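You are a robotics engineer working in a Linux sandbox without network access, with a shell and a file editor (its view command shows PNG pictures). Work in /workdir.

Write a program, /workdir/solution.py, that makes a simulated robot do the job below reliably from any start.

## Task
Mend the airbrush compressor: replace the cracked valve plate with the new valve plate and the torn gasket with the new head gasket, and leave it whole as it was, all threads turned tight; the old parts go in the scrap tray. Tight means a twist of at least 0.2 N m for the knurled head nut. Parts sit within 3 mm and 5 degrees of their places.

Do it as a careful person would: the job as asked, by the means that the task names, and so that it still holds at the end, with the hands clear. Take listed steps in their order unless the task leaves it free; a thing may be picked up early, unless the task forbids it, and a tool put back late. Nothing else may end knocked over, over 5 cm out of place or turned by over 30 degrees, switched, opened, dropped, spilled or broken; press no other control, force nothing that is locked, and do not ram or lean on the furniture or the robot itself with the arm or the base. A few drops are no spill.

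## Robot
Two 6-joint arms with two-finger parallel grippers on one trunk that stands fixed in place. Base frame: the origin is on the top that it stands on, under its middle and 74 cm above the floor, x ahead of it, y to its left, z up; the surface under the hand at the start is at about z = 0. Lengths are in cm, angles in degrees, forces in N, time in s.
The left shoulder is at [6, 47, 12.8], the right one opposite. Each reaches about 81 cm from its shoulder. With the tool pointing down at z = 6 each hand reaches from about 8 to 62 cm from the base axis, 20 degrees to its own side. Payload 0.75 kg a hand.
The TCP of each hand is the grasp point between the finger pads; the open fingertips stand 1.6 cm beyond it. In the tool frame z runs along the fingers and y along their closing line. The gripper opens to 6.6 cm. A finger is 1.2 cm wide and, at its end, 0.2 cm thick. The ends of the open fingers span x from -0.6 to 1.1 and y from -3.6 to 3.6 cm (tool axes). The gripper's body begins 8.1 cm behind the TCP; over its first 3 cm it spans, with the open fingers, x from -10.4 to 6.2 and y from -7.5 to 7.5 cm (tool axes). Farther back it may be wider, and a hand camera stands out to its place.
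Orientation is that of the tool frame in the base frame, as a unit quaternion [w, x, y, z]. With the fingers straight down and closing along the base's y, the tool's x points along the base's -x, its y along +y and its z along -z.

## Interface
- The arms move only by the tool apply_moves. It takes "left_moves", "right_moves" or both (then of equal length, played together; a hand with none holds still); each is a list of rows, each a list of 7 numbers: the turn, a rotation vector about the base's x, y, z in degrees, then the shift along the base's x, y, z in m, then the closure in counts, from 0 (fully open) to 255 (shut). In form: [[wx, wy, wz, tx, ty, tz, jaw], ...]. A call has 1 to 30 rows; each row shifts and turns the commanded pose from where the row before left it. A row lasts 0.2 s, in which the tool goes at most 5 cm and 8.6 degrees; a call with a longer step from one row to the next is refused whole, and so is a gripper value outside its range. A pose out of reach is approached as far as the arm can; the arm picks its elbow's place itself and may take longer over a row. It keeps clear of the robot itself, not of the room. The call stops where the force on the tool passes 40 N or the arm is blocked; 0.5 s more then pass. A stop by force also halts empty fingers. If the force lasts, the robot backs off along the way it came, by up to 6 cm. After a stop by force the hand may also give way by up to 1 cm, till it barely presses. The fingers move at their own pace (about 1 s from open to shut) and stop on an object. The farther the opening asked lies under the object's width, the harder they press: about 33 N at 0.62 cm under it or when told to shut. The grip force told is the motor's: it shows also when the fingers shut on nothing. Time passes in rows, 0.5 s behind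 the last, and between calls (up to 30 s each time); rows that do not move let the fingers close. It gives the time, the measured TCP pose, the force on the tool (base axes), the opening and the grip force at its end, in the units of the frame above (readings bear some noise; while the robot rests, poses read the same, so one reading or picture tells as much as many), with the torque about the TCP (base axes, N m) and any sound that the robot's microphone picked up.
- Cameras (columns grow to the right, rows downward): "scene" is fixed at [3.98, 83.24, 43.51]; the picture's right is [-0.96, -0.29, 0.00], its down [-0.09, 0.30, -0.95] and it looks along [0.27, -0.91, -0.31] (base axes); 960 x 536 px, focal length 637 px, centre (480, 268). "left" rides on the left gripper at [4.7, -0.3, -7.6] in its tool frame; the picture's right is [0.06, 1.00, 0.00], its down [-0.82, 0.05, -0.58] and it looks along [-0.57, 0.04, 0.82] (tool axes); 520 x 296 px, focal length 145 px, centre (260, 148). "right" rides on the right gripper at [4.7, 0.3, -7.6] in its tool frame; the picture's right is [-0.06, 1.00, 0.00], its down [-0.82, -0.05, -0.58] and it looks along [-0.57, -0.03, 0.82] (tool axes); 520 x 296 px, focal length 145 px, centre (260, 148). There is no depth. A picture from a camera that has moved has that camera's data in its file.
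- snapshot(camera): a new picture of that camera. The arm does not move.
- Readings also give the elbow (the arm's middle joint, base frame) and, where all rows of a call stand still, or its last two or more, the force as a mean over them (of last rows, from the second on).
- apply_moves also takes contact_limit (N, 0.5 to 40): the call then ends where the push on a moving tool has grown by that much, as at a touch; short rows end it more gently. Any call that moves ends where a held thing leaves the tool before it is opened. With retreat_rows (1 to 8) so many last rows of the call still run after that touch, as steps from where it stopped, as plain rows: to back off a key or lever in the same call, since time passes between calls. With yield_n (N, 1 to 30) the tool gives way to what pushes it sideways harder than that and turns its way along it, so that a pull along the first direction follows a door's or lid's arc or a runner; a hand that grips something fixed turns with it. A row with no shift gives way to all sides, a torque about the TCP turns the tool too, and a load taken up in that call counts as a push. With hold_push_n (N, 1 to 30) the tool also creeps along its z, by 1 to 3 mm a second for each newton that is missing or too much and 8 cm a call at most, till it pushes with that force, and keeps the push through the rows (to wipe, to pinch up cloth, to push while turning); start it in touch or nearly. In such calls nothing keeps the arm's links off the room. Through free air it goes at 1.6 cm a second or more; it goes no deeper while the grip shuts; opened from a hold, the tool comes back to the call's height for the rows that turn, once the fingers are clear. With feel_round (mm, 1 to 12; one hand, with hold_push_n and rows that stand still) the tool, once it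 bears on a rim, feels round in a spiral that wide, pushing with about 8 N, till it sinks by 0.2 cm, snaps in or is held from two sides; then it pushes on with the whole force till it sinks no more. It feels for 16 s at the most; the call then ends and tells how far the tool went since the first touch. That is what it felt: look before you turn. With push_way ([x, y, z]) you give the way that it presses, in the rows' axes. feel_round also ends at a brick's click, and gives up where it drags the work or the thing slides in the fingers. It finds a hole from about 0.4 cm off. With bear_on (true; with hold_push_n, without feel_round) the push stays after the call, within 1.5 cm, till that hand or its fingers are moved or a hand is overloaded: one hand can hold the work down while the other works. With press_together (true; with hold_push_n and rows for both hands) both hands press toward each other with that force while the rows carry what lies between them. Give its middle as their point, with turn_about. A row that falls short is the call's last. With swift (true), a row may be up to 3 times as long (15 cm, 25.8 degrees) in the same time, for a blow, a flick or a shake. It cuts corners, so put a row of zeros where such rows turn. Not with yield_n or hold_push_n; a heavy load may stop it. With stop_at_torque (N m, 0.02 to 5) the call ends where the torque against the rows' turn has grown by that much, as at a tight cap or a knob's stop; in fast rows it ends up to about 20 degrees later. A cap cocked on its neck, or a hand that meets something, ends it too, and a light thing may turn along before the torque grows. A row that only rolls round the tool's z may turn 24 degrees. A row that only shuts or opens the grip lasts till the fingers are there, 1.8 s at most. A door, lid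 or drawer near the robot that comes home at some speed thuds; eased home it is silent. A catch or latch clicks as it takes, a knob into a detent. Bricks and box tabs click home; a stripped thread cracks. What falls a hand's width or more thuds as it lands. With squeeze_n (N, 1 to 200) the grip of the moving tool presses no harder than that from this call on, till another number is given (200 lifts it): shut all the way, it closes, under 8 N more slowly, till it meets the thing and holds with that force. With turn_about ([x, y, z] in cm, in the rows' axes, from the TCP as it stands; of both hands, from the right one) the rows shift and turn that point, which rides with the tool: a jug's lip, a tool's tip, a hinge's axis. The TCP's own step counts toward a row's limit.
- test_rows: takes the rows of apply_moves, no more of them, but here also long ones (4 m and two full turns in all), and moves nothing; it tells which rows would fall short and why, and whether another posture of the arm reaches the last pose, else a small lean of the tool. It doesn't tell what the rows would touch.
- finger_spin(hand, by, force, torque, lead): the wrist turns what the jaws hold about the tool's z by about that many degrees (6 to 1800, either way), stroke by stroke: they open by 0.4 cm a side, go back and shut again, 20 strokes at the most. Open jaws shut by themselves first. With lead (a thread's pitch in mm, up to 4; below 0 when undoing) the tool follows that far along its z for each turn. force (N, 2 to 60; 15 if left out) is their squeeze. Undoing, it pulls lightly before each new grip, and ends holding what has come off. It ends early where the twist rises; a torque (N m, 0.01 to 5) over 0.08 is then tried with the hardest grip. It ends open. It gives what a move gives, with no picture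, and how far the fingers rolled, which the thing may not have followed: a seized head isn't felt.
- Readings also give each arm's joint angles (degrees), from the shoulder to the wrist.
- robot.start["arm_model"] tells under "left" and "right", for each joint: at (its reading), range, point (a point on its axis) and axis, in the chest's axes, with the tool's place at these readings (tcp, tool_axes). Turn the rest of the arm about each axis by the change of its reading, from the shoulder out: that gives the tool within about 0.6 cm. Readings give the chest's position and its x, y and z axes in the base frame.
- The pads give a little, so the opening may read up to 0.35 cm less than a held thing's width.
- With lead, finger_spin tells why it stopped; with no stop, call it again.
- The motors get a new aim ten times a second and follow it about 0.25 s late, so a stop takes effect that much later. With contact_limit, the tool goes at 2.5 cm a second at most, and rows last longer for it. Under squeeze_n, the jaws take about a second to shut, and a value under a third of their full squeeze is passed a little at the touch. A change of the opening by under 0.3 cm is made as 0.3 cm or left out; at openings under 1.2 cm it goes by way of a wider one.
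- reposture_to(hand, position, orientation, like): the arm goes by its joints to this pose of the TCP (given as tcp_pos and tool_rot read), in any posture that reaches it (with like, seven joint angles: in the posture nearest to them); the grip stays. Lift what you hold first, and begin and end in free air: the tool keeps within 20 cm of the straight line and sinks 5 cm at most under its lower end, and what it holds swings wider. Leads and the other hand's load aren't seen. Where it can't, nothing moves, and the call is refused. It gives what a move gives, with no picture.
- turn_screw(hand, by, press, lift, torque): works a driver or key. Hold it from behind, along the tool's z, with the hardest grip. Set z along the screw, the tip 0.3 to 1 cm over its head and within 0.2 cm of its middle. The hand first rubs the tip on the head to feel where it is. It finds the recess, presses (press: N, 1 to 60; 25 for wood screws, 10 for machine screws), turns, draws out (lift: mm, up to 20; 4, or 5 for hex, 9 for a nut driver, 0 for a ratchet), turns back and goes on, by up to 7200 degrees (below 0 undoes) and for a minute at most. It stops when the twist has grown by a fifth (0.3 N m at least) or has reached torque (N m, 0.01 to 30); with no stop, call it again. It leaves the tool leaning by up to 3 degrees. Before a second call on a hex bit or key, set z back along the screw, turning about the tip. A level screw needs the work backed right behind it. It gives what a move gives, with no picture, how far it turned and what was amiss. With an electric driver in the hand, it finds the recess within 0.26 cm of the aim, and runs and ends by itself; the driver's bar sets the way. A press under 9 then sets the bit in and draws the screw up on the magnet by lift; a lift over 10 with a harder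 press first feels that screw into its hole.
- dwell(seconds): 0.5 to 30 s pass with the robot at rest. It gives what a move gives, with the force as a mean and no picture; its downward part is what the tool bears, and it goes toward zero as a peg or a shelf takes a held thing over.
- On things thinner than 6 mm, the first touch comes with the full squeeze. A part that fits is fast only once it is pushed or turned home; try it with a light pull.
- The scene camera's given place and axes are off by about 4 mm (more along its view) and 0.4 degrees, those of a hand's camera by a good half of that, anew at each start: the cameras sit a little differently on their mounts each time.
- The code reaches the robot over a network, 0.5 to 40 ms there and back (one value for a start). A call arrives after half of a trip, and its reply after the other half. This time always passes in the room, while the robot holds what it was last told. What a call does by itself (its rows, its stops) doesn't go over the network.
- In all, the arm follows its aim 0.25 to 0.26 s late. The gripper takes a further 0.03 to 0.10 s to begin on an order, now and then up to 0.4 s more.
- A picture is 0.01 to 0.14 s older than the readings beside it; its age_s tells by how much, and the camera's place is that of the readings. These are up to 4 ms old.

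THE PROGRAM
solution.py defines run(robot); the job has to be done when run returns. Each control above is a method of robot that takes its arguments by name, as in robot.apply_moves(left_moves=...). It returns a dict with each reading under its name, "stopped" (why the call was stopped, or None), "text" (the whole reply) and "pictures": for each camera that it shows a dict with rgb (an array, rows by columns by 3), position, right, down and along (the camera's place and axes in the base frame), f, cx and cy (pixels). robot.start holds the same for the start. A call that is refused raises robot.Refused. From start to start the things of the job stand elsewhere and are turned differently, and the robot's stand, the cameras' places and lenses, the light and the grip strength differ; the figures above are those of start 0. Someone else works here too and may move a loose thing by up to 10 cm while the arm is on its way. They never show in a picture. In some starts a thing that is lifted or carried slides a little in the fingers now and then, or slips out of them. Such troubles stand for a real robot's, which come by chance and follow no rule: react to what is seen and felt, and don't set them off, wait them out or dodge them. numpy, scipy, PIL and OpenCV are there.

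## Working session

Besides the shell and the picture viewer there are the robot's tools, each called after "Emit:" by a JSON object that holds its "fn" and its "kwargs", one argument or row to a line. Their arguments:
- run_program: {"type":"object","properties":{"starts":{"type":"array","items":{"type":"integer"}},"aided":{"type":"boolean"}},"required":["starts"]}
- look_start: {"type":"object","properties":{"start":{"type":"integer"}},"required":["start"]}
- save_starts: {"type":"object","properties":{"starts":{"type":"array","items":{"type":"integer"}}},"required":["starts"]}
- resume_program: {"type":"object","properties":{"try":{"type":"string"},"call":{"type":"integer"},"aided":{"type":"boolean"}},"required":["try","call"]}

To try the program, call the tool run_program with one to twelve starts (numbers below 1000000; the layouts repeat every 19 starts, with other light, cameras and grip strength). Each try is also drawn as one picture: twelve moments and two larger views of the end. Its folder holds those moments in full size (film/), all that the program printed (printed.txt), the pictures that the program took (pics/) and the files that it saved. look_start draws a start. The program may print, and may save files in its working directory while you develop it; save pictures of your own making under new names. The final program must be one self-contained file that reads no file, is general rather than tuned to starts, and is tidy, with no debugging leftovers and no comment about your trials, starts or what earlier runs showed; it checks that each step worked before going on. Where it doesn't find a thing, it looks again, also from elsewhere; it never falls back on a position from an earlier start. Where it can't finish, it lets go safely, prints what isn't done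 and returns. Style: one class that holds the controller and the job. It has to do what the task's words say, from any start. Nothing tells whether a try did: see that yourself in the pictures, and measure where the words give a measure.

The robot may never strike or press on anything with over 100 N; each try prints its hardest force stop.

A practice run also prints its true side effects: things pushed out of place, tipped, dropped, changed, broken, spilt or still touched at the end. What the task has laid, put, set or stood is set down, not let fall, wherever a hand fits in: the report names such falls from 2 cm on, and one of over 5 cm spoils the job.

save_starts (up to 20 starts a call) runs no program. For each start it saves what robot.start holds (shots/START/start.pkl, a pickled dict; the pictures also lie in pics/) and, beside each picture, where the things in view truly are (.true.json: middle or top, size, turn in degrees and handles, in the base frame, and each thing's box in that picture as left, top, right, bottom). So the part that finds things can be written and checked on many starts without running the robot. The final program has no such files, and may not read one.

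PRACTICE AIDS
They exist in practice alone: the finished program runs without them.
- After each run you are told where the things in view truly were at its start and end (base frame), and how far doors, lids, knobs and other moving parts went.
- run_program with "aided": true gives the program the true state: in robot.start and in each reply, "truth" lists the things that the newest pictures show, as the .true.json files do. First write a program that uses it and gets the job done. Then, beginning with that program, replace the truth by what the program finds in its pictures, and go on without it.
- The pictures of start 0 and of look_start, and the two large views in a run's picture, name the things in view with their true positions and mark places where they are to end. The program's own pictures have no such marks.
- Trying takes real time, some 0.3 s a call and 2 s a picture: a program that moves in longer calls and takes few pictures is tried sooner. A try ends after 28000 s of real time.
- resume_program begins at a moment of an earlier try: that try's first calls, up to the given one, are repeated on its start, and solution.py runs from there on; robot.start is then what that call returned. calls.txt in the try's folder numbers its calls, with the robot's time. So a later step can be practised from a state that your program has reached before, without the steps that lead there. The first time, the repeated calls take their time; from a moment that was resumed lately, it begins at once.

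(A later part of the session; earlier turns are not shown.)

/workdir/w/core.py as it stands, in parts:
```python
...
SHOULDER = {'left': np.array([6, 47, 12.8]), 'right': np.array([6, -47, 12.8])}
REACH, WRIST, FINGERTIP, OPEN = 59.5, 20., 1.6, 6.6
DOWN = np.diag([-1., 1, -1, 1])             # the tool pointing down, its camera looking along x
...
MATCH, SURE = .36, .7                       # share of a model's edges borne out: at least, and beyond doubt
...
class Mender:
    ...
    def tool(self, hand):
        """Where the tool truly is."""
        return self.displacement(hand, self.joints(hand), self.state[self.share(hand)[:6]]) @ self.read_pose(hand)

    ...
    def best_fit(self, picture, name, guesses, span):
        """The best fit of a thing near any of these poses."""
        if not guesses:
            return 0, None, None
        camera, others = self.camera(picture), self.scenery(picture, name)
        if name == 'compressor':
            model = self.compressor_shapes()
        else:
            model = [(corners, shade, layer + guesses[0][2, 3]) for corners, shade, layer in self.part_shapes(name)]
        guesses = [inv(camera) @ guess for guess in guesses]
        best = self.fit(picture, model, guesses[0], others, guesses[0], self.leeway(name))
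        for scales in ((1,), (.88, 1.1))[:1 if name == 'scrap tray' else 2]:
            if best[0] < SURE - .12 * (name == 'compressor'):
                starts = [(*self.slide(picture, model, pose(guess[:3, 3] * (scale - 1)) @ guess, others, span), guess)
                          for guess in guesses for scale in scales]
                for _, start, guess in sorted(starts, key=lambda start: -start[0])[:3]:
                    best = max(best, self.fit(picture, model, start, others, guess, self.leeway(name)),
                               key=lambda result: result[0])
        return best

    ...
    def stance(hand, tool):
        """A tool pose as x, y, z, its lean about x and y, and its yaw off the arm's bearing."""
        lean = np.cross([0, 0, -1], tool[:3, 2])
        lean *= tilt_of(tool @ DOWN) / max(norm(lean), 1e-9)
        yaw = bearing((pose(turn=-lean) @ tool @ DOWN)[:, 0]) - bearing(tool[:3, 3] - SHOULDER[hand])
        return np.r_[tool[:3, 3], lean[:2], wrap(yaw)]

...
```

```bash
cd /workdir/w; sed -n 720,1030p core.py
```

```text
    def intrusion(points, blocks, margin):
        """How far the points have to rise to be over all blocks that they come that near."""
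        depth = -np.inf
        for frame, low, high, top in blocks:
            within = moved(frame, points)[:, :2]
            within = ((within > np.subtract(low, margin)) & (within < np.add(high, margin))).all(1)
            depth = max(depth, top - points[within, 2].min(initial=np.inf))
        return depth

    def travel(self, hand, goal, descend=True):
        """Goes to a true tool pose: straight up, over all that is in the way, and straight down if it is to descend."""
        start, end = self.stance(hand, self.tool(hand)), self.stance(hand, goal)
        start[5] = self.wrist_yaw(hand) + wrap(start[5] - self.wrist_yaw(hand))
        way = end - start
        path = np.linspace(start, end, int(max(norm(way[:3]) / 2.8, norm(way[3:]) / 7)) + 2)
        blocks = self.obstacles() + [(np.eye(4), (-99, -99), (99, 99), 2.6)]
        needed = []
        for stance in path:
            points = self.hand_points(hand, self.from_stance(hand, stance), self.reading[hand + '_grip_width'])
            needed.append(stance[2] + max(0, self.intrusion(points, blocks, 2.5) + 1.7))
        path[:, 2] = (needed - 1.2 * norm(path[:, None, :2] - path[:, :2], axis=2)).max(1)
        rise, fall = (np.linspace(a, b, int(abs(a[2] - b[2]) / 2) + 2) for a, b in ((start, path[0]), (path[-1], end)))
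        joints, aims = self.joints(hand), []
        for stance in (*rise[1:-1], *path[int(path[0, 2] < start[2] + .5):], *fall[1:][:99 * descend]):
            tool = self.reachable(hand, self.from_stance(hand, stance))
            joints = self.inverse(hand, tool, joints)
            aims.append(self.command_for(hand, tool, joints))
        stopped = self.play(hand, aims)
        miss = twist_of(inv(tool) @ self.tool(hand))
        if not stopped and (norm(miss[:3]) > 2 or norm(miss[3:]) > 2):     # the command is not where it was reckoned
            self.aim[hand] = self.command_for(hand, self.tool(hand), self.joints(hand))
            stopped = self.play(hand, aims[-1:]) if norm(miss[:3]) < 5 else 'out of reach'
        if stopped:
            raise LookupError(f'the {hand} arm did not arrive ({stopped})')

    def command_for(self, hand, tool, joints):
        """The command under which the arm, with its errors and its sag, comes to rest at a true tool pose."""
        sag = np.array([0, -.026 * norm(self.arm_line(hand, tool)[:2]), -.35, 0, 0, 0])
        return self.displacement(hand, joints, sag - self.state[self.share(hand)[:6]]) @ tool

    def reposture(self, hand, goal):
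        """Goes by the joints, in free air; afterwards the commanded pose is known exactly."""
        x, y, z, w = Rotation.from_matrix(goal[:3, :3]).as_quat().tolist()
        self.reading = self.robot.reposture_to(hand=hand, position=goal[:3, 3].tolist(), orientation=[w, x, y, z],
                                               like=[float(angle) for angle in self.reading[hand + '_joint angles']])
        self.aim[hand] = goal

    def nudge(self, hand, goal, rise, slack=0., lean=True):
        """One step: shifts the command up or down and toward the upright line through the goal.

        With slack the hand is guided by something, and sideways errors up to that size are let be.
        """
        now, aim = self.tool(hand), self.aim[hand]
        goal = self.reachable(hand, raised(goal, now[2, 3] + rise - goal[2, 3]))
        miss, turn = np.r_[goal[:2, 3] - now[:2, 3], 0], turn_of(goal @ inv(now))
        if slack:
            shift = .4 * miss * max(0, 1 - slack / max(norm(miss), 1e-9))
        else:
            # The waist only turns once its command leads by its dead band.
            line = self.arm_line(hand, self.read_pose(hand))
            side = np.cross([0, 0, 1], line) / norm(line[:2])
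            side *= np.sign(miss @ side)
            lead = (self.arm_line(hand, aim) - line) @ side
            shift = .7 * miss + side * max(0, .0042 * norm(line[:2]) - lead) * (miss @ side > .04)
        spin = (turn @ now[:3, 2]) * now[:3, 2]
        turn = .6 * spin * (norm(spin) > .3 + 10 * slack) + .7 * (turn - spin) * (norm(turn - spin) > (.5 if lean else 1.5))
        aim = pose(aim[:3, 3] + shift + [0, 0, rise], turn) @ pose(-aim[:3, 3]) @ aim
        return self.play(hand, [aim, aim])

    def lower(self, hand, goal, until, longest=1., slack=0., lean=True):
        """Comes down on a tool pose until it is that far above it, or bears on something. Returns the height."""
        lowest, idle = np.inf, 0
        while True:
            height = self.tool(hand)[2, 3] - goal[2, 3]
            if height < lowest - .06:
                lowest, idle = height, 0
            if height < until + .07:
                return height
            if idle > (.5 if height < .3 else 1.2) or self.reading[hand + '_wrist_force'][2] > TOUCH:
                self.play(hand, [raised(self.aim[hand], idle + .1)])
                return height
            step = np.clip(.45 * (height - max(until, 0)), .15, longest)
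            if self.nudge(hand, goal, -step, slack, lean and height - max(until, 0) > .5):
                return height
            idle += step

    def settle(self, hand, goal, within, rise=0.):
        """Brings the hand that near the upright line through a tool pose."""
        for _ in range(6):
            if norm(goal[:2, 3] - self.tool(hand)[:2, 3]) > within:
                self.nudge(hand, goal, rise, lean=False)

    def lift(self, hand, by, slack=0.):
        """Rises straight up. False if something holds the hand down."""
        goal = self.tool(hand)
        highest, idle = -np.inf, 0
        while True:
            height = self.tool(hand)[2, 3] - goal[2, 3]
            if height > highest + .15:
                highest, idle = height, 0
            if height > by - .3:
                return True
            if idle > 2 or self.nudge(hand, goal, .7, slack, False):
                return False
            idle += .7

    def stand_aside(self, hand):
        rest = self.from_stance(hand, (30, .94 * SHOULDER[hand][1], 28, 0, 0, 0))
        if norm(self.tool(hand)[:3, 3] - rest[:3, 3]) > 5:
            self.travel(hand, rest)
            self.reposture(hand, self.aim[hand])

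    def take_turn(self, hand):
        """Makes room for a hand."""
        self.stand_aside(HANDS[1 - HANDS.index(hand)])

    @staticmethod
    def nearest(place):
        """The hands, the nearer one first."""
        return sorted(HANDS, key=lambda hand: norm(place[:2, 3] - SHOULDER[hand][:2]))

    # ---------------------------------------------------------------- finding things

    @staticmethod
    def outlooks(hand):
        """Tool poses from which a hand's camera sees its half of the table."""
        side = np.sign(SHOULDER[hand][1])
        return [pose((x, y * side, 31), (0, lean, 0)) @ DOWN for x, y, lean in ((22, 26, 18), (25, 20, 0), (38, 20, 0))]

    def views(self, hand, place, height, yaws):
        """Pictures of a place from above it, or from as near as the hand gets."""
        line = place[:2, 3] - SHOULDER[hand][:2]
        span = np.sqrt((REACH - 1) ** 2 - (height + WRIST - SHOULDER[hand][2]) ** 2)
        spot = SHOULDER[hand][:2] + line * np.clip(norm(line) - 2, 18, span) / norm(line)
        self.take_turn(hand)
        for yaw in yaws:
            self.travel(hand, self.from_stance(hand, (*spot, height, 0, 0, yaw)), False)
            yield self.look(hand)

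    def survey(self):
        """Finds the compressor, learns both arms' errors from it, and finds the spares, the tray and free room."""
        pictures = []
        for hand in HANDS:
            self.reposture(hand, self.outlooks(hand)[0])
        for hand in HANDS:
            for outlook in self.outlooks(hand):
                self.travel(hand, outlook)
                pictures.append(self.look(hand))
        if not self.search(pictures, 'compressor'):
            self.hunt('compressor')
        for hand in self.nearest(self.where('compressor'))[::-1]:
            sights = 0
            for picture in self.views(hand, self.where('compressor'), 25, (0, 50, 100, -50, -100)):
                sights += self.sight(picture, 'compressor', span=24) or self.search([picture], 'compressor')
            if sights < 2:
                raise RuntimeError(f'the {hand} camera does not make out the compressor')
        for picture in pictures:
            self.chart(picture)
        for name in (*SPARES, 'scrap tray'):
            if not self.search(pictures, name):
                self.hunt(name)

    def hunt(self, name):
        """Looks for a thing from above its last place, then from all round."""
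        known = self.located if name == 'compressor' else name in self.things
        last = self.where(name) if known else flat(30, 0)
        for hand in self.nearest(last):
            for height, radius in ((16, 16), (26, 48)) if name != 'compressor' else ((26, 48),):
                for picture in self.views(hand, last, height, (0, 90, -90)):
                    if self.search([picture], name, last[:2, 3], radius):
                        return
            for outlook in self.outlooks(hand):
                self.travel(hand, outlook)
                if self.search([self.look(hand)], name):
                    return
        raise RuntimeError(f'the {name} is nowhere to be seen')

    def review(self, name):
        """Finds the tray or the compressor afresh, from high above."""
        last = self.where(name)
        for picture in self.views(self.nearest(last)[0], last, 28, (0, 90, -90)):
            if self.search([picture], name, last[:2, 3], 24):
                return
        self.hunt(name)

    def retrieve(self, name):
        """Finds a lost part: on the studs if it was over them, else wherever it lies."""
        if name == 'compressor':
            return self.review(name)
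        last, seat = self.where(name), self.destination(name, 'fit')
        if norm(last[:2, 3] - seat[:2, 3]) < 3:
            self.note(name, 'compressor', seat)
            for picture in self.views(self.nearest(seat)[0], seat, 23, (0, 60, -60)):
                if self.sits(picture, name):
                    return
        self.note(name, 'table', flat(*last[:2, 3], bearing(last[:, 0])))
        self.hunt(name)

    def sits(self, picture, name):
        """Whether the picture shows a part of the compressor right where it is noted."""
        seat = self.things[name]
        seen = self.sight(picture, name)
        off = twist_of(inv(seat[1]) @ self.things[name][1])
        self.things[name] = seat
        return seen > .45 and norm(off[:2]) < .4 and abs(off[2]) < .35 and norm(off[3:5]) < 5

    def confirm(self, picture, name, tolerance=2.):
        """Makes sure that a thing is about where it was taken to be, and notes exactly where."""
        before = self.where(name)
        match = self.sight(picture, name)
        if match < (MATCH if name == 'compressor' else SURE):
            if not (self.search([picture], name, before[:2, 3], 16, max(MATCH, match + .08)) or match):
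                raise self.missed(name, 'is not seen')
        change = twist_of(inv(before) @ self.where(name))
        if norm(change[:2]) > tolerance or (abs(change[5]) > 12 and not self.is_round(name)):
            raise LookupError(f'the {name} has moved')

    # ---------------------------------------------------------------- planning

    @staticmethod
    def hold(name, lean, yaw=0):
        """The tool's pose in a part's frame: across its middle, the fingertips near its underside."""
        part = PARTS[name]
        tips = part.spare + .6 * abs(np.sin(np.radians(lean)))
        depth = FINGERTIP - (part.height / 2 - tips) / np.cos(np.radians(lean))
        return flat(0, 0, yaw, part.height / 2) @ pose(turn=(0, -lean, 0)) @ DOWN @ pose((0, 0, -depth))

    @staticmethod
    def headroom(place):
        """From how far above a part's place the hand comes down on it."""
        return (STUD_TIP + 1.9 if place[2, 3] > 10 else max(5.5, place[2, 3] + 4)) - place[2, 3]

    @staticmethod
    def opening_for(name):
        return min(OPEN, PARTS[name].width + 1.6)

    def workable(self, hand, name, place, hold, margin):
        """The place, for a round part turned to suit, if the hand can work there with that hold; else None."""
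        places = [place]
        if self.is_round(name):
            outward = bearing(place[:3, 3] - SHOULDER[hand])
            places = [flat(*place[:2, 3], outward + off, place[2, 3]) for off in (0, 30, -30, 60, -60, 90, -90, 140, -140)]
        blocks = self.obstacles((name, 'scrap tray') if self.in_tray(place) else (name,))
        for place in places:
            tool = place @ hold
            lines = [self.arm_line(hand, raised(tool, height)) for height in (0, self.headroom(place))]
            spare = max(margin, 0) * (place[2, 3] < 10)
            if (norm(lines[1]) > REACH - spare or norm(lines[0][:2]) < 15 + spare
                    or abs(self.stance(hand, tool)[5]) > 155 - 5 * spare):
                continue
            points = self.hand_points(hand, raised(tool, max(0, -place[2, 3])), self.opening_for(name), False)
            if place[2, 3] > 10 or self.intrusion(points, blocks, margin) < .3 - .3 * margin:
                return place
        return None

    def in_tray(self, place):
        return (abs((inv(self.where('scrap tray')) @ place)[:3, 3]) < [9, 7, 2.5]).all()

    def plan(self, hand, name, start, end, steepest, margin):
        """A hold with which the hand can bring a part from start to end, with both places; or None.

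        A part is laid down with a wider margin than it takes to pick it up again.
        """
        if name in self.borne_by(hand):
            hold = inv(self.things[name][1])
            end = self.workable(hand, name, end, hold, .7)
            return None if end is None else (hold, start, end)
        upper = start if start[2, 3] > end[2, 3] else end
        ahead = 180 * (abs(self.stance(hand, upper @ DOWN)[5]) > 90)
        for lean in sorted(range(-steepest, steepest + 1, 4), key=lambda lean: abs(lean - .1)):
            for yaw in (0,) if self.is_round(name) else (ahead, 180 - ahead):
                hold = self.hold(name, lean, yaw)
                first = self.workable(hand, name, start, hold, margin)
                last = None if first is None else self.workable(hand, name, end, hold, MARGIN)
                if last is not None:
                    return hold, first, last
        return None

    def spots(self, name, hands):
        """Free places on the table where these hands may lay a part down, the handiest first."""
        free = self.free.copy()
        for frame, low, high, _ in self.obstacles((name,)):
            within = moved(frame, GRID)[..., :2]
            free &= ((within < low) | (within > high)).any(-1)
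        room = cv2.distanceTransform(np.pad(free, 1).astype('u1'), cv2.DIST_L2, 5)[1:-1:3, 1:-1:3] * CELL
        points, needed = GRID[::3, ::3, :2], 3.5 if self.is_round(name) else 5.5
        reach = np.array([norm(points - SHOULDER[hand][:2], axis=-1) for hand in hands])
        cost = 4 * np.maximum(needed + 2 - room, 0) + 2 * np.maximum(reach.max(0) - 44, 0)
        cost += .3 * norm(points - self.where('compressor')[:2, 3], axis=-1) + .3 * np.maximum(points[..., 0] - 25, 0)
        if len(hands) == 1:     # the middle is kept for passing parts from hand to hand
            cost += 2 * np.maximum(16 - abs(points[..., 1]), 0)
        usable = (room > needed) & (reach.max(0) < 62) & (reach.min(0) > 17.5)
        return points[usable][np.argsort(cost[usable])][:60]

    def destination(self, name, errand):
        if errand == 'fit':
            return self.where('compressor') @ raised(self.seat(name), THREAD * (name in NUTS))
        taken = [self.things[other][1][0, 3] for other in self.borne_by('scrap tray')]
        return self.where('scrap tray') @ flat(np.copysign(3.4, -taken[0]) if taken else 3.2, 0, 90, .4)

    def route(self, name, errand):
        """The next leg of an errand ('park', 'fit' or 'scrap'): its hand, its plan and what it does."""
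        start, bearer = self.where(name), self.things[name][0]
        hands = [bearer] if bearer in HANDS else self.nearest(start)
        yaw = bearing(start[:, 0])
        if errand == 'park':
            for hand in hands:
                for limits in LIMITS:
                    for spot in self.spots(name, [hand]):
                        for turn in (0, 45, -45, 90)[:1 if self.is_round(name) else 4]:
                            plan = self.plan(hand, name, start, flat(*spot, yaw + turn), *limits)
```

```bash
cd /workdir/w; sed -n 1030,1311p core.py; cat tail.py mk.py drop.py
```

```text
                            plan = self.plan(hand, name, start, flat(*spot, yaw + turn), *limits)
                            if plan:
                                return hand, plan, errand
            raise RuntimeError(f'there is no room to lay the {name} down')
        end = self.destination(name, errand)
        ends = [end] if errand == 'fit' else [end, end @ flat(0, 0, 180)]
        for limits in LIMITS:
            for hand in sorted(hands, key=self.nearest(end).index):
                for end in ends:
                    plan = self.plan(hand, name, start, end, *limits)
                    if plan:
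                        return hand, plan, errand
            giver, taker = hands[0], self.nearest(end)[0]
            for spot in self.spots(name, (giver, taker)):
                for turn in (-90, -60, -120, -30, -150, 0):
                    relay = flat(*spot, yaw + wrap(turn - yaw, 180))
                    plan = self.plan(giver, name, start, relay, *limits)
                    if plan and any(self.onward(taker, name, relay, end, limits[0]) for end in ends):
                        return giver, plan, 'park'
        raise RuntimeError(f'neither hand can bring the {name} to its place')

    def onward(self, hand, name, start, end, steepest):
        """Whether the hand could go on with a part once it lies at start."""
        before, self.things[name] = self.things[name], ('table', start)
        plan = self.plan(hand, name, start, end, steepest, MARGIN)
        self.things[name] = before
        return plan is not None

    # ---------------------------------------------------------------- handling parts

    def carry(self, name, errand):
        """Does an errand with a part, in as many legs as it takes."""
        for _ in range(4):
            if self.things[name][0] == {'park': 'table', 'fit': 'compressor', 'scrap': 'scrap tray'}[errand]:
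                return
            hand, (hold, start, end), leg = self.route(name, errand)
            self.take_turn(hand)
            if name not in self.borne_by(hand):
                self.note(name, self.things[name][0], start)
                self.pick(hand, name, hold)
            {'park': self.set_down, 'fit': self.put_on_studs, 'scrap': self.put_in_tray}[leg](hand, name, end)
        raise LookupError(f'the {name} has not got to its place')

    def pick(self, hand, name, hold):
        fitted = self.things[name][0] == 'compressor'
        landmark = 'compressor' if fitted else name
        self.set_opening(hand, self.opening_for(name))
        self.travel(hand, raised(self.where(name) @ hold, self.headroom(self.where(name))))
        self.confirm(self.look(hand), landmark)
        self.lower(hand, self.level(name) @ hold, PARTS[name].height + .9)
        self.confirm(self.look(hand), landmark, .7)
        if self.lower(hand, self.level(name) @ hold, 0) > .7:
            raise LookupError(f'the fingers met something beside the {name}')
        self.settle(hand, self.level(name) @ hold, .2)
        self.shut(hand, name)
        grip = twist_of(inv(hold) @ inv(self.level(name)) @ self.tool(hand))
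        seated = self.things[name]
        self.things[name] = (hand, inv(hold @ pose(grip[:3] * [1, 0, 1], grip[3:] * [0, 1, 0])))
        if not self.lift(hand, self.headroom(self.where(name)) if fitted else 1.5, .06 * fitted):
            self.lower(hand, self.frame(seated[0]) @ seated[1] @ hold, 0, slack=.1)
            self.things[name] = seated
            raise LookupError(f'the {name} does not come off')
        self.sight(self.look(hand), name)

    def level(self, name):
        """A thing's pose, taken as level unless it plainly is not."""
        place = self.where(name)
        return place if tilt_of(place) > 4 else flat(*place[:2, 3], bearing(place[:, 0]), place[2, 3])

    def tool_for(self, name, place):
        """The tool pose that puts the held part at that place."""
        return place @ inv(self.things[name][1])

    def let_go(self, hand, name, bearer, place, room):
        tool = self.tool_for(name, place)
        self.note(name, bearer, place)
        self.open_to(hand, PARTS[name].width + room)
        self.settle(hand, tool, .2, .05)
        self.lift(hand, PARTS[name].height + 1.5)

    def set_down(self, hand, name, place, in_tray=False):
        self.travel(hand, raised(self.tool_for(name, place), 3.5))
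        self.sight(self.look(hand), name)
        if self.lower(hand, self.tool_for(name, place), -1) > (1.3 if in_tray else .8):
            self.free[norm(GRID - place[:3, 3], axis=-1) < 4] = False
            raise LookupError(f'something is in the way of the {name}')
        self.let_go(hand, name, 'table', self.level(name), .7 if in_tray else 1.4)
        self.confirm(self.look(hand), name)

    def put_in_tray(self, hand, name, place):
        self.set_down(hand, name, place, True)
        self.review('scrap tray')
        if not self.in_tray(self.where(name)):
            raise LookupError(f'the {name} is not in the tray')
        self.note(name, 'scrap tray', self.where(name))

    def scrap(self, name):
        self.review('scrap tray')
        self.carry(name, 'scrap')

    def put_on_studs(self, hand, name, place):
        """Brings the held part over the studs, feels it onto them, lets it down and checks that it sits."""
        seat = inv(self.where('compressor')) @ place
        entry = STUD_TIP - seat[2, 3]

        def goal(aside=(0, 0)):
            return self.tool_for(name, self.where('compressor') @ seat @ flat(*aside))

        def watch():
            picture = self.look(hand)
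            self.sight(picture, name)
            self.confirm(picture, 'compressor')

        self.travel(hand, raised(goal(), entry + 1.9))
        for aside in PROBES:
            watch()
            self.lower(hand, goal(aside), entry + 1, .3)
            watch()
            self.lower(hand, goal(aside), entry + .45, .15, lean=False)
            watch()
            self.settle(hand, goal(aside), .05, -.03)
            height = self.lower(hand, goal(aside), entry - .7, .15, lean=False)
            if self.is_round(name):
                holes = [(0, 0, 0)]
                if height > entry + .15:    # it hangs lower in the fingers than was thought
                    self.note(name, hand, raised(self.where(name), entry - height))
            else:
                holes = [(-STUD, 0, 0), (STUD, 0, 0)]
                self.sight(self.look(hand), name)
            if moved(self.where(name), holes)[:, 2].max() < STUD_TIP - .4:
                break
            self.lift(hand, 2.2)
        else:
            raise LookupError(f'the {name} does not go onto the studs')
        if self.lower(hand, goal(aside), -1, .7, .08, False) > (.35 if name in NUTS else .5):
            raise LookupError(f'the {name} sticks on the studs')
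        self.let_go(hand, name, 'compressor', self.where('compressor') @ seat, 1.4)
        self.check_seat(hand, name)

    def check_seat(self, hand, name):
        picture = self.look(hand)
        if not (self.sight(picture, 'compressor') and self.sits(picture, name)):
            raise self.missed(name, 'is not seen in its place')

    # ---------------------------------------------------------------- turning nuts

    def reach_nut(self, name, way):
        """Sets the open fingers round a nut, wound back for a stroke. Returns the hand."""
        hand = self.nearest(self.where(name))[0]

        def goal(height=0):
            centre = moved(self.where('compressor'), (PARTS[name].along, 0, self.things[name][1][2, 3] + .65))
            tool = self.reachable(hand, self.from_stance(hand, (*centre + [0, 0, .6], 0, 0, -160 * way)))
            return raised(pose(centre - tool[:3, 3] - .6 * tool[:3, 2]) @ tool, height)

        self.take_turn(hand)
        self.set_opening(hand, 4.2)
        self.travel(hand, goal(3.8))
        self.confirm(self.look(hand), 'compressor')
        self.lower(hand, goal(), 1.9)
        self.confirm(self.look(hand), 'compressor')
        if self.lower(hand, goal(), 0) > .4:
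            raise LookupError(f'the fingers met something beside the {name}')
        self.settle(hand, goal(), .1)
        return hand

    def roll(self, hand, by, stride=23., pitch=0., **options):
        """Rolls the tool counter-clockwise (seen from above) about its own axis, following a thread."""
        angles = np.linspace(0, -by, int(abs(by) / stride) + 2)[1:]
        self.play(hand, [self.aim[hand] @ flat(0, 0, angle, pitch * angle / 360) for angle in angles], 23.9, **options)

    def twist(self, hand):
        """The torque against a clockwise roll, with the wrist's friction."""
        return -self.read_pose(hand)[:3, 2] @ self.reading[hand + '_ft_torque']

    def unscrew(self, name):
        if self.things[name][0] == 'compressor':
            hand = self.reach_nut(name, 1)
            for stroke in range(8):
                self.shut(hand, name, 15 if stroke else 200)
                self.roll(hand, STROKE, 23 if stroke else 6, PITCH)
                self.open_to(hand, 3.6)
                self.roll(hand, -STROKE)
            self.things[name], self.wound[name] = ('compressor', raised(self.seat(name), THREAD)), 0
            self.lift(hand, 2.5)
        self.carry(name, 'park')

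    def stroke(self, hand, name, friction):
        """Turns a nut clockwise, by smaller steps the nearer its seat. True once it bears the full twist.

        The light compressor may turn along with a tight nut, so less twist is asked the longer the strain lasts.
        """
        self.shut(hand, name, 10)
        track, steps, twists, strain = [], [], [0], 0
        while sum(steps) < STROKE:
            near = strain or self.wound[name] > .85 * TURNS
            steps.append(min(1.5 if twists[-1] > .1 else 6 if near else 45, STROKE - sum(steps)))
            self.roll(hand, -steps[-1], 9, PITCH, squeeze_n=200 if near else 10)
            self.wound[name] += steps[-1]
            track.append(self.tool(hand)[:2, 3])
            twists.append(self.twist(hand) - friction)
            strain += steps[-1] * (twists[-1] > .16)
            if min(twists[-2:]) > TIGHT - .002 * strain:
                return True
            if strain > 45 or self.reading[hand + '_grip_width'] < PARTS[name].width - .42:
                raise LookupError(f'the {name} is not held well enough')
        self.open_to(hand, 3.6)
        self.roll(hand, STROKE)
        axis = np.average(track, 0, steps)      # the hand has circled round the nut's axis
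        self.settle(hand, pose((*axis - self.tool(hand)[:2, 3], 0)) @ self.tool(hand), .1)
        return False

    def screw_on(self, name):
        self.carry(name, 'fit')
        hand = self.reach_nut(name, -1)
        idling = []
        for _ in range(5):
            self.roll(hand, -1.5)
            idling.append(self.twist(hand))
        if not any(self.stroke(hand, name, max(np.median(idling), .08)) for _ in range(10)):
            raise LookupError(f'the {name} does not get tight')
        self.open_to(hand, 3.6)
        self.things[name] = ('compressor', self.seat(name))
        self.lift(hand, 2.5)
        if self.wound[name] < .6 * TURNS:
            self.unscrew(name)
            raise LookupError(f'the {name} jammed before it was down')
        self.check_seat(hand, name)
        self.stand_aside(hand)

    # ---------------------------------------------------------------- the job

    def steps(self):
        """What is to be done, in order: its wording, its method and that one's arguments."""
        return ([('look round', self.survey)]
                + [(f'take the {name} off', self.unscrew, name) for name in NUTS]
                + [(f'take the {name} off', self.carry, name, 'park') for name in SLEEVES + COVERS]
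                + [(f'scrap the {name}', self.scrap, name) for name in SCRAP]
                + [(f'fit the {name}', self.carry, name, 'fit') for name in SPARES + COVERS[::-1] + SLEEVES]
                + [(f'screw the {name} tight', self.screw_on, name) for name in NUTS])

    def free_hands(self):
        """Opens fingers that hold no part, and lays a held part down."""
        for hand in HANDS:
            if self.jaw[hand] == 255 and not self.borne_by(hand):
                self.open_to(hand, self.reading[hand + '_grip_width'] + 1.1)
            for name in self.borne_by(hand):
                place = inv(self.where('compressor')) @ self.where(name)
                if norm(place[:2, 3]) < 4:
                    self.lift(hand, self.headroom(place), .06)
                self.carry(name, 'park')

    def persist(self, step, *arguments):
        """Does a step; after a trouble frees the hands, finds what is lost and begins anew. True if it is done."""
        for _ in range(10):
            try:
                self.free_hands()
                while self.lost:
                    self.retrieve(self.lost[0])
                    self.lost.pop(0)
                step(*arguments)
                return True
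            except LookupError as trouble:
                print(f'Once more: {trouble}.')
            except (RuntimeError, self.robot.Refused) as trouble:
                print(f'Giving up: {trouble}.')
                break
        self.lost.clear()
        return False

    def mend(self):
        steps = self.steps()
        while steps and self.persist(*steps[0][1:]):
            print(f'Done: {steps.pop(0)[0]}.')
        if steps:
            print(f'Not done: {", ".join(step[0] for step in steps)}.')
        for hand in HANDS:
            self.persist(self.stand_aside, hand)


def run(robot):
    Mender(robot).mend()


# ======================= development harness =======================
import pickle as _pk, copy as _cp, traceback as _tb, base64 as _b64, time as _tm, zlib as _zl
np.set_printoptions(precision=2, suppress=True, linewidth=200)
class _Rob:
    def __init__(s, r, n):
        s.r = r; s.n = n; s.start = r.start; s.Refused = r.Refused; s.truth = r.start.get('truth'); s.log = []; s.known = {}; s.tw = []
    def __getattr__(s, k):
        def call(**kw):
            r = getattr(s.r, k)(**kw); s.n += 1
            if 'truth' in r: s.truth = r['truth']
            s.log.append((s.n, k, kw, {a: b for a, b in r.items() if a != 'pictures'}))
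            if k != 'snapshot' and (r.get('stopped') or 'heard' in r['text'] or 'short' in r['text']):
                _say('REPLY', s.n, r.get('stopped'), [l for l in r['text'].split('\n') if 'heard' in l or 'short' in l])
            return r
        return call
_out = open('trace.txt', 'w')
def _say(*a): _out.write(' '.join(map(str, a)) + '\n'); _out.flush()
_print = print
def print(*a): _say('>>', *a); _print(*a) if str(a[0]).startswith(('Once', 'Giving', 'Not')) else None
_TN = {'cracked plate': 'cracked valve plate', 'first sleeve': 'spacer sleeve', 'second sleeve': 'spacer sleeve', 'first nut': 'knurled head nut', 'second nut': 'knurled head nut'}
class Dev(Mender):
    def mem(s): return _cp.deepcopy({k: v for k, v in s.__dict__.items() if k not in ('robot', 'reading', 'shots', 'marks')} | {'reading': {a: b for a, b in s.reading.items() if a not in ('pictures', 'truth', 'text')}})
    def look(s, hand):
        m = s.mem(); p = super().look(hand); s.shots[s.robot.n] = dict(mem=m, truth=s.robot.truth, hand=hand); p['n'] = s.robot.n; p['truth'] = s.robot.truth
        return p
    def develop(s, hand, shot):
        s.shots[-s.robot.n] = {k: v for k, v in shot.items() if k != 'rgb'}; return super().develop(hand, shot)
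    def fit(s, *a):
        r = super().fit(*a); s.ms.append(round(float(r[0]), 2)); return r
    def err(s, name, truth):
        if not truth or (name != 'compressor' and name not in s.things): return ''
        P = s.where(name); C = s.where('compressor')
        if name == 'compressor':
            t = [t for t in truth if t['name'] == 'airbrush compressor']
            if t: s.ct = flat(*t[0]['centre'][:2], t[0]['yaw']) @ flat(0, 1.48)
            return 'off %s' % twist_of(inv(s.ct) @ C)[[0, 1, 5]] if t else ''
        c = moved(P, (0, 0, PARTS[name].height / 2)); t = [t for t in truth if t['name'] == _TN.get(name, name)]
        if not t: return 'no truth'
        t = min(t, key=lambda t: norm(np.array(t['centre']) - c))
        if getattr(s, 'ct', None) is not None: c = moved(s.ct @ inv(C), c)
        return 'ERR %s true %s yaw %s tilt %s' % (c - t['centre'], t['centre'], t['yaw'], t['tilt'])
    def sight(s, picture, name, span=10):
        s.ms = []; b = s.where(name); ok = super().sight(picture, name, span)
        _say('  sight', picture.get('n'), name, s.things[name][0] if name in s.things else '', bool(ok), max(s.ms, default=0), len(s.ms), 'chg', twist_of(inv(b) @ s.where(name)), s.err(name, picture.get('truth')) if ok else '')
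        return ok
    def search(s, pictures, name, *a):
        s.ms = []; ok = super().search(pictures, name, *a)
        _say('  search', pictures[-1].get('n'), name, bool(ok), max(s.ms, default=0), len(s.ms), twist_of(s.where(name)) if ok else '', s.err(name, pictures[-1].get('truth')) if ok else '')
        return ok
    def lower(s, hand, goal, until, *a, **k):
        n = s.robot.n; h = super().lower(hand, goal, until, *a, **k); d = s.tool(hand)
        _say('  lower', s.robot.n, 'calls', s.robot.n - n, 'until %.2f got %.2f' % (until, h), 'miss', d[:2, 3] - goal[:2, 3], turn_of(d @ inv(goal)), 'F', s.reading[hand + '_wrist_force'])
        return h
    def lift(s, hand, by, *a):
        n = s.robot.n; b = s.tool(hand); ok = super().lift(hand, by, *a)
        _say('  lift', s.robot.n, 'calls', s.robot.n - n, ok, s.tool(hand)[:3, 3] - b[:3, 3], 'F', s.reading[hand + '_wrist_force'])
        return ok
    def travel(s, hand, goal, *a):
        super().travel(hand, goal, *a); d = s.tool(hand)
        _say('  travel', s.robot.n, hand, s.stance(hand, goal), 'miss', d[:3, 3] - goal[:3, 3], turn_of(d @ inv(goal)))
    def shut(s, hand, name, *a):
        try: super().shut(hand, name, *a)
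        finally: _say('  shut', s.robot.n, name, s.reading[hand + '_grip_width'], s.reading[hand + '_finger_force'])
    def twist(s, hand):
        v = super().twist(hand); s.robot.tw.append('%.2f/%.2f' % (v, s.reading[hand + '_grip_width'])); return v
    def stroke(s, hand, name, friction):
        p = s.tool(hand)[:3, 3]
        try: return super().stroke(hand, name, friction)
        finally: _say('  stroke', s.robot.n, 'at', p, 'friction %.2f wound %.0f' % (friction, s.wound[name]), *s.robot.tw); s.robot.tw = []
    def settle(s, hand, goal, *a):
        n = s.robot.n; b = s.tool(hand); super().settle(hand, goal, *a)
        if s.robot.n > n: _say('  settle', s.robot.n, 'calls', s.robot.n - n, b[:2, 3] - goal[:2, 3], s.tool(hand)[:2, 3] - goal[:2, 3], 'dz %.2f' % (s.tool(hand) - b)[2, 3])
    def route(s, name, errand):
        t = _tm.process_time(); r = super().route(name, errand); hand, (hold, a, b), leg = r
        _say(' route', name, errand, hand, leg, 'lean %.0f' % tilt_of(hold @ DOWN), 'to', b[:3, 3], '%.0f' % bearing(b[:, 0]), 'cpu %.1f' % (_tm.process_time() - t)); return r
    def steps(s):
        out = []
        for k, st in list(enumerate(super().steps()))[FIRST:LAST]:
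            def go(*a, k=k, st=st):
                s.marks.setdefault(k, (s.robot.n, s.mem())); _say('STEP', k, st[0], 'call', s.robot.n, 'time', s.reading['time'])
                try: st[1](*a)
                finally: s.dump()
            out.append((st[0], go, *st[2:]))
        return out
    def dump(s): _pk.dump(dict(marks=s.marks, shots=s.shots, log=s.robot.log), open('log.pkl', 'wb'))
def run(robot):
    rob = _Rob(robot, CALL)
    if STATE:
        m = Dev.__new__(Dev); m.__dict__.update(_pk.loads(_zl.decompress(_b64.b64decode(STATE)))); m.robot = rob
    else: m = Dev(rob)
    m.shots = {}; m.marks = {}
    try: m.mend()
    except Exception: _say(_tb.format_exc()); _print(_tb.format_exc()[-700:])
    _say('END', rob.n, m.reading['time'], m.state); m.dump(); _print('END', rob.n, m.reading['time'], 'last step', max(m.marks))
"""mk.py [run first [last]] | mk.py - 0 last | mk.py final"""
import sys,pickle,base64,zlib
a=sys.argv[1:]; src=open('/workdir/w/core.py').read()
if a[:1]!=['final']:
    first=int(a[1]) if len(a)>1 else 0; last=int(a[2]) if len(a)>2 else 99; call=0; state=''
    if a and a[0]!='-':
        call,mem=pickle.load(open(f'/workdir/runs/{a[0]}/log.pkl','rb'))['marks'][first]; state=base64.b64encode(zlib.compress(pickle.dumps(mem))).decode(); print('resume',a[0],'call',call)
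    src+=open('/workdir/w/tail.py').read()+f'\nFIRST,LAST,CALL,STATE={first},{last},{call},"{state}"\n'
open('/workdir/solution.py','w').write(src); compile(src,'s','exec')

# ---- experiment: let parts go in mid-carry and note how they land
class Drop(Dev):
    def play(s, hand, poses, stride=8.4, **o):
        held = s.borne_by(hand)
        if held and len(poses) > 6:
            name = held[0]; high = [k for k, p in enumerate(poses) if p[2, 3] > 12]
            k = int(s.rng.choice(high)) if high else len(poses) // 2
            if s.rng.random() < .25: k = 0
            super().play(hand, poses[:k], stride, **o) if k else None
            at = s.where(name); was = s.things.pop(name); s.set_opening(hand, PARTS[name].width + 1.2)
            super().play(hand, poses[k:k + 1] * 2 if k else [s.aim[hand]] * 2, stride, **o); s.robot.dwell(seconds=4)
            s.things[name] = ('table', flat(-50, 0)); s.dropped = (name, at)
            raise KeyboardInterrupt
        return super().play(hand, poses, stride, **o)
    def report(s, hand):
        name, at = s.dropped; s.set_opening(hand, 6.6); seen = {}
        def grab():
            for t in s.robot.truth:
                if t['name'] == _TN.get(name, name) and not any(norm(np.subtract(t['centre'], c)) < .5 for c in s.old): seen[tuple(np.round(t['centre'], 0))] = t
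        C = s.where('compressor'); s.old += [moved(s.where(n), (0, 0, PARTS[n].height / 2)) for n in s.borne_by('compressor') if s.is_round(n)]
        s.robot.snapshot(camera='scene'); grab()
        for h in (hand, HANDS[1 - HANDS.index(hand)]):
            if seen and h != hand: break
            s.take_turn(h)
            for o in s.outlooks(h): s.travel(h, o); s.look(h); grab()
        for t in seen.values():
            _print('DROP', name, 'from', moved(inv(C), at[:3, 3]), 'to', t['centre'], 'in compressor', moved(inv(C), t['centre']), 'tilt', t['tilt'])
            _say('DROP', s.robot.n, name, 'from', moved(inv(C), at[:3, 3]), 'to', t['centre'], 'in compressor', moved(inv(C), t['centre']), 'tilt', t['tilt'])
            s.old.append(np.array(t['centre']))
            if t['centre'][2] < 5 and 5 < t['centre'][0] < 45:
                place = flat(*t['centre'][:2])
                for p in s.views(s.nearest(place)[0], place, 16, (0, 90)): pass
        if not seen: _print('DROP', name, 'not seen')
        s.dump()
def probe(m):
    hand = 'right'
    for z in (1.8, 6):
        for lean in (-16, 0, 16):
            line = []
            for yaw in range(-150, 151, 30):
                tools = [m.from_stance(hand, (*(SHOULDER[hand][:2] + r * np.array([.5, .866])), z, lean * .866, -lean * .5, yaw)) for r in np.arange(26, 9, -1.)]
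                mid = m.from_stance(hand, (*(SHOULDER[hand][:2] + 28 * np.array([.5, .866])), 20, 0, 0, yaw / 2))
                aim, rows = m.aim[hand], []
                for g in [mid] + tools:
                    rows.append([*turn_of(g @ inv(aim)).tolist(), *((g[:3, 3] - aim[:3, 3]) / 100).tolist(), 0]); aim = g
                _say('PROBE', z, lean, yaw, m.robot.test_rows(right_moves=rows)['text'][:300].replace('\n', ' '))
def run(robot):
    rob = _Rob(robot, 0); m = Drop(rob); m.shots = {}; m.marks = {}; m.old = []
    m.rng = np.random.default_rng(int(abs(robot.start['truth'][0]['centre'][0] * 1000)))
    try:
        m.survey()
        for st in Mender.steps(m)[1:11]:
            if st[0].startswith('fit') and 0: break
            try: st[1](*st[2:])
            except KeyboardInterrupt:
                hand = [h for h in HANDS if m.jaw[h] and m.tool(h)[2, 3] < 27] or m.nearest(m.dropped[1])
                m.report(hand[0])
            except LookupError as e: _print('trouble', e); break
    except Exception: _say(_tb.format_exc()); _print(_tb.format_exc()[-500:])
    m.dump()
    try:
        m.stand_aside('left'); m.stand_aside('right'); probe(m)
    except Exception: _say(_tb.format_exc())
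```

```bash
cd /workdir/w; cat plan_test.py rp.py off.py calls.py v2.py; ls; ls ../runs | tail -30
```

```text
from off import *
import json,random
def things(s):
    T={}
    for c in ('scene','left','right'):
        for x in json.load(open(f'/workdir/shots/{s}/pics/000_{c}.true.json'))['things']:
            if 'size' in x and 'centre' in x: T[x['name']]=x
    T.setdefault('scrap tray',dict(centre=[33,-25,1.3],yaw=-100,size=[15,19,2.5])); return T
class P(Mender):
    def take_turn(s,h): pass
    def jit(s): return flat(*s.rng.normal(0,.25,2),s.rng.normal(0,1.2),s.rng.normal(0,.15))
    def pick(s,hand,name,hold): s.things[name]=(hand,inv(hold)); s.o.append('%s%s%d'%(name.split()[0][:3]+name.split()[1][:1],':'+hand[0],round(tilt_of(hold@DOWN))))
    def set_down(s,hand,name,place,t=False): s.things[name]=('table',place@s.jit()); s.o[-1]+='(%.0f,%.0f)'%tuple(place[:2,3])
    def put_in_tray(s,hand,name,place): s.note(name,'scrap tray',place)
    def put_on_studs(s,hand,name,place): s.note(name,'compressor',place)
def sim(k,seed=0,move=False):
    T=things(k); m=P(Fake(k)); m.rng=np.random.default_rng(seed); m.o=[]
    c=T['head cover']; m.state[24:]=*(np.array(c['centre'][:2])+m.rng.normal(0,.3,2)),c['yaw']; m.located=True
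    for n in SPARES: m.things[n]=('table',flat(*T[n]['centre'][:2],c['yaw']+wrap(T[n]['yaw']-c['yaw'],180),1.6))
    t=T['scrap tray']; m.things['scrap tray']=('table',flat(*t['centre'][:2],t['yaw']+90))
    m.free[:]=True
    for n in ('spares board','scrap tray'):
        t=T[n]; w=moved(inv(flat(*t['centre'][:2],t['yaw'])),GRID)[...,:2]; m.free&=(abs(w)>np.array(t['size'][:2])/2+.5).any(-1)
    m.free&=GRID[...,0]<46; m.free&=norm(GRID[...,:2],axis=-1)>7
    for st in m.steps()[1:]:
        name=st[2]; errand=st[3] if len(st)>3 else 'park' if st[1]==m.unscrew else 'scrap' if st[1]==m.scrap else 'fit'
        if move and m.things[name][0]=='table':
            for _ in range(50):
                p=pose((*m.rng.normal(0,5,2),0))@m.where(name)@flat(0,0,m.rng.normal(0,15)); x,y=np.array(PARTS[name][:2])/2
                if m.intrusion(moved(p,lattice((-x,0,x),(-y,0,y),(0,))),m.obstacles((name,)),1.5)<0 and norm((p-m.where(name))[:2,3])<10: m.things[name]=('table',p); break
        try: m.carry(name,errand)
        except Exception as e: m.o.append('FAIL %s at %s'%(e,twist_of(m.where(name)))); break
    return m
if __name__=='__main__':
  for k in range(19):
    t=time.time(); m=sim(k); print(k,' '.join(m.o),'%.0fs'%(time.time()-t))
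"""replay helper: load(run) -> log; at(run,n) -> (mender, picture)"""
from off import *
import copy
_c={}
def load(run):
    if run not in _c: _c[run]=pickle.load(open(f'/workdir/runs/{run}/log.pkl','rb'))
    return _c[run]
def at(run,n,cls=Spy):
    L=load(run); s=L['shots'][n]; m=cls.__new__(cls); m.__dict__.update(copy.deepcopy(s['mem'])); m.matches=[]
    import glob
    ks=sorted(k for k in L['shots'] if k>0); fs=sorted((f for f in glob.glob(f'/workdir/runs/{run}/pics/*.png') if 'scene' not in f),key=lambda f:int(f.split('/')[-1].split('_')[0]))
    f=[fs[len(fs)-len(ks)+ks.index(n)]]; assert s['hand'] in f[0],f
    shot=dict(L['shots'][-n]); shot['rgb']=np.array(Image.open(f[0]).convert('RGB'))
    p=m.develop(s['hand'],shot); p['truth']=s['truth']; return m,p
import sys,pickle,json,time,importlib.util,numpy as np,cv2
from PIL import Image
np.set_printoptions(precision=2,suppress=True,linewidth=220)
sys.path.insert(0,'/workdir'); sys.path.insert(0,'/workdir/dev')
import core
from core import *
from ut import sheet
class Fake:
    def __init__(s,start): s.start=pickle.load(open(f'/workdir/shots/{start%19}/start.pkl','rb'))
def overlay(m,pic,names,scale=2,crop=None):
    im=cv2.resize(pic['rgb'].astype('u1'),None,fx=scale,fy=scale,interpolation=cv2.INTER_CUBIC)
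    for name in names:
        if name!='compressor' and name not in m.things: continue
        P=m.where(name); model=m.compressor_shapes() if name=='compressor' else [(c,s,l+P[2,3]) for c,s,l in m.part_shapes(name)]
        pts,px,n,i,o=m.edges(pic,model,inv(m.camera(pic))@P,m.scenery(pic,name))
        if not len(px): continue
        f,w=m.trace(pic,px,n,i,o,1.5); w=w/(1+(((px-f)*n).sum(1)/.45)**2)
        for u,k in zip(px,w): cv2.circle(im,tuple(((u+.5)*scale-.5).round().astype(int).tolist()),1,(255,0,255) if k>.3 else (255,255,0),-1)
    if crop: im=im[int(crop[1]*scale):int(crop[3]*scale),int(crop[0]*scale):int(crop[2]*scale)]
    return im
class Spy(Mender):
    def fit(s,*a):
        r=super().fit(*a); s.matches.append(round(r[0],2)); return r
    matches=[]
import sys,pickle,numpy as np
np.set_printoptions(precision=2,suppress=True,linewidth=220)
L=pickle.load(open(f'/workdir/runs/{sys.argv[1]}/log.pkl','rb'))['log']; a,b=int(sys.argv[2]),int(sys.argv[3])
for n,k,kw,r in L:
    if a<=n<=b and k!='snapshot':
        h='left' if 'left_moves' in kw or kw.get('hand')=='left' else 'right'; rows=np.array(kw.get(h+'_moves',[[0]*7]))
        s=rows.sum(0)
        print(n,h[0],len(rows),'turn',s[:3],'shift',s[3:6]*100,int(rows[-1,6]),'| t %.1f'%r['time'],'p',r[h+'_tcp_pos'],'F',r[h+'_wrist_force'],'T',r[h+'_ft_torque'],'w',r[h+'_grip_width'],'j6',r[h+'_joint angles'][6],(r['stopped'] or '')[:70], r['text'] if len(sys.argv)>4 else '')
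from rp import *
import glob
for d in sorted(glob.glob('/workdir/runs/02[01]_*')):
    run=d.split('/')[-1]; L=load(run); out=[]; last=None
    marks={v[0]:k for k,v in L['marks'].items()}
    for n in sorted(k for k in L['shots'] if k>0):
        t=[t for t in L['shots'][n]['truth'] if t['name']=='airbrush compressor']
        if not t: continue
        v=np.r_[t[0]['centre'][:2],t[0]['yaw']]
        if last is None: last=v
        if norm(v[:2]-last[:2])>.25 or abs(v[2]-last[2])>1.1:
            out.append('s%d:%s'%(max(k for c,k in marks.items() if c<=n),v-last)); last=v
    print(run,*out[:8])
bench.py
calls.py
core.py
core_019.py
core_021.py
drop.py
mk.py
off.py
plan_test.py
rp.py
t1.py
t2.py
t3.py
t4.py
t5.py
t6.py
t7.py
t8.py
tail.py
v1.py
v2.py
v3.py
v4.py
v5.py
019_start0
019_start13
019_start15
019_start4
019_start7
019_start9
020_start0
020_start1
020_start14
020_start15
020_start18
020_start4
020_start7
020_start9
021_start10
021_start11
021_start13
021_start2
021_start3
021_start5
021_start6
021_start8
022_start0
022_start12
022_start14
022_start16
022_start17
022_start3
022_start5
022_start9
```

```bash
cd /workdir/w; python3 - <<'E'
s=open('core.py').read()
a="""            if (norm(lines[1]) > REACH - spare or norm(lines[0][:2]) < 15 + spare
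                    or abs(self.stance(hand, tool)[5]) > 155 - 5 * spare):
"""
b="""            inmost = min(norm(lines[0][:2]), norm(tool[:2, 3] - SHOULDER[hand][:2]) + 1.5)
            if (norm(lines[1]) > REACH - spare or inmost < CLOSEST + margin
                    or abs(self.stance(hand, tool)[5]) > 155 - 5 * spare):
"""
assert a in s; s=s.replace(a,b)
s=s.replace("REACH, WRIST, FINGERTIP, OPEN = 59.5, 20., 1.6, 6.6","REACH, CLOSEST = 59.5, 17.8                 # how far from its shoulder a wrist can work\nWRIST, FINGERTIP, OPEN = 20., 1.6, 6.6")
s=s.replace("(reach.min(0) > 17.5)","(reach.min(0) > CLOSEST + 2)")
open('core.py','w').write(s)
E
time python3 plan_test.py
```

```text
0 firn:l0(20,17) secn:r12(22,-16) firs:l0(12,17) secs:r4(15,-16) heac:l0(16,26) cylh:l0(6,22) torg:r12 crap:r12 valp:l0 heag:l0 cylh:l0 heac:l0 firs:l0 secs:r4 firn:l0 secn:r8 0s
1 firn:r12(14,-20) secn:r8(6,-16) firs:r0(18,-26) secs:r0(10,-26) heac:r12(33,-13) cylh:r0(14,6) torg:r0 crap:r0 valp:l8 heag:l8 cylh:r0 heac:r8 firs:r0 secs:r0 firn:r8 secn:r4 0s
2 firn:l0(18,17) secn:r12(14,-16) firs:l0(10,17) secs:r0(6,-16) heac:r0(12,-25) cylh:r12(33,-13) torg:r0 crap:r0 valp:l4 heag:l4 cylh:r8 heac:r0 firs:l0 secs:r0 firn:l0 secn:r8 0s
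3 firn:l0(12,17) secn:r4(16,-16) firs:l0(12,24) secs:r0(9,-16) heac:l0(26,40) cylh:l0(6,22) torg:r8 crap:r8 valp:l0 heag:l0 cylh:l0 heac:l0 firs:l0 secs:r0 firn:l0 secn:r0 0s
4 firn:r12(22,-16) secn:r0(15,-16) firs:r12(15,-24) secs:r0(8,-16) heac:r4(8,-26) cylh:r4(22,-7) torg:r4 crap:r4 valp:l8(14,0) valp:r4 heag:l0(14,0) heag:r4 cylh:r4 heac:r4 firs:r12 secs:r0 firn:r12 secn:r0 0s
5 firn:l0(20,17) secn:r12(22,-16) firs:l0(12,17) secs:r4(15,-16) heac:l4(16,26) cylh:l4(6,22) torg:r12 crap:r12 valp:l4 heag:l4 cylh:l4 heac:l4 firs:l0 secs:r4 firn:l0 secn:r8 0s
6 firn:l4(14,17) secn:r8(18,-16) firs:l4(6,17) secs:r8(22,-20) heac:r0(9,-16) cylh:r0(10,-26) torg:r0 crap:r0 valp:l12 heag:l12 cylh:r0 heac:r0 firs:l4 secs:r4 firn:l4 secn:r4 0s
7 firn:l16(26,17) secn:l0(18,17) firs:l0(20,24) secs:l12(30,23) heac:l0(9,17) cylh:l0(12,28) torg:l0(14,-8) torg:r0 crap:l0(14,-8) crap:r0 valp:l0 heag:l0 cylh:l0 heac:l0 firs:l0 secs:l8 firn:l8 secn:l0 1s
8 firn:l12(20,17) secn:r12(15,-18) firs:l0(12,17) secs:r12(30,-16) heac:l0(15,26) cylh:l0(6,20) torg:r0 crap:r0 valp:l0 heag:l0 cylh:l0 heac:l0 firs:l0 secs:r0 firn:l8 secn:r8 0s
9 firn:l12(18,23) secn:l12(12,18) firs:l12(34,17) secs:l0(9,24) heac:l0(18,30) cylh:l0(6,16) torg:l12(15,-4) torg:r0 crap:l12(15,-4) crap:r0 valp:l0 heag:l0 cylh:l0 heac:l0 firs:l8 secs:l0 firn:l8 secn:l4 2s
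10 firn:l12(18,17) secn:l12(18,24) firs:l0(10,17) secs:l0(10,24) heac:l12(39,23) cylh:l4(14,10) torg:l8(15,-2) torg:r0 crap:l8(15,-2) crap:r0 valp:l0 heag:l0 cylh:l4 heac:l8 firs:l0 secs:l0 firn:l8 secn:l8 0s
11 firn:l12(14,17) secn:r4(20,-16) firs:l12(30,16) secs:r4(12,-16) heac:l0(15,26) cylh:l8(6,17) torg:r8 crap:r8 valp:l0 heag:l0 cylh:l4 heac:l0 firs:l4 secs:r4 firn:l8 secn:r4 0s
12 firn:l0(20,17) secn:r12(16,-19) firs:l0(12,17) secs:r12(32,-16) heac:r8(8,-16) cylh:r0(15,-28) torg:r0 crap:r0 valp:l4 heag:l4 cylh:r0 heac:r4 firs:l0 secs:r8 firn:l0 secn:r8 0s
13 firn:r12(22,-16) secn:r0(20,-22) firs:r12(15,-16) secs:r0(12,-22) heac:r8(16,-30) cylh:r8(8,-16) torg:r8 crap:r8 valp:l0(15,0) valp:r8 heag:l0(15,0) heag:r8 cylh:r8 heac:r8 firs:r12 secs:r0 firn:r12 secn:r0 0s
14 firn:r8(16,-16) secn:r12(22,-22) firs:r8(9,-16) secs:r0(14,-22) heac:r0(16,-30) cylh:r0(6,-24) torg:r0 crap:r0 valp:l16 heag:l16 cylh:r0 heac:r0 firs:r8 secs:r0 firn:r8 secn:r8 0s
15 firn:l12(14,17) secn:l12(33,18) firs:l8(18,24) secs:l0(10,24) heac:l0(6,18) cylh:l8(15,4) torg:l12(24,-2) torg:r12 crap:l12(24,-2) crap:r12 valp:l0 heag:l0 cylh:l4 heac:l0 firs:l0 secs:l0 firn:l8 secn:l8 1s
16 firn:l0(18,16) secn:r12(14,-16) firs:l0(10,17) secs:r0(32,-16) heac:l0(10,26) cylh:l0(34,40) torg:r0 crap:r0 valp:l0 heag:l0 cylh:l0 heac:l0 firs:l0 secs:r0 firn:l0 secn:r8 0s
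17 firn:l12(24,17) secn:l0(16,17) firs:l0(18,24) secs:l0(9,17) heac:l0(9,26) cylh:l12(12,10) torg:r12 crap:r12 valp:l0 heag:l0 cylh:l0 heac:l0 firs:l0 secs:l0 firn:l8 secn:l0 0s
18 firn:l12(20,17) secn:l0(12,17) firs:l8(20,24) secs:l0(12,24) heac:l0(6,22) cylh:l4(16,10) torg:l8(12,-8) torg:r0 crap:l8(12,-8) crap:r0 valp:l0 heag:l0 cylh:l0 heac:l0 firs:l0 secs:l0 firn:l8 secn:l0 1s
real	0m8.284s
user	0m7.855s
sys	0m0.157s
```

```bash
cd /workdir/w; python3 - <<'E'
s=open('core.py').read()
s=s.replace("""        for scales in ((1,), (.88, 1.1))[:1 if name == 'scrap tray' else 2]:
            if best[0] < SURE - .12 * (name == 'compressor'):
""","""        enough = (MATCH + 2 * SURE) / 3 if name == 'compressor' else SURE       # its rounded edges show less well
        for scales in ((1,), (.88, 1.1))[:1 if name == 'scrap tray' else 2]:
            if best[0] < enough:
""")
s=s.replace("""*fall[1:][:99 * descend]):""","""*(fall[1:] if descend else ())):""")
open('core.py','w').write(s)
E
python3 mk.py
```

```text
(no output)
```

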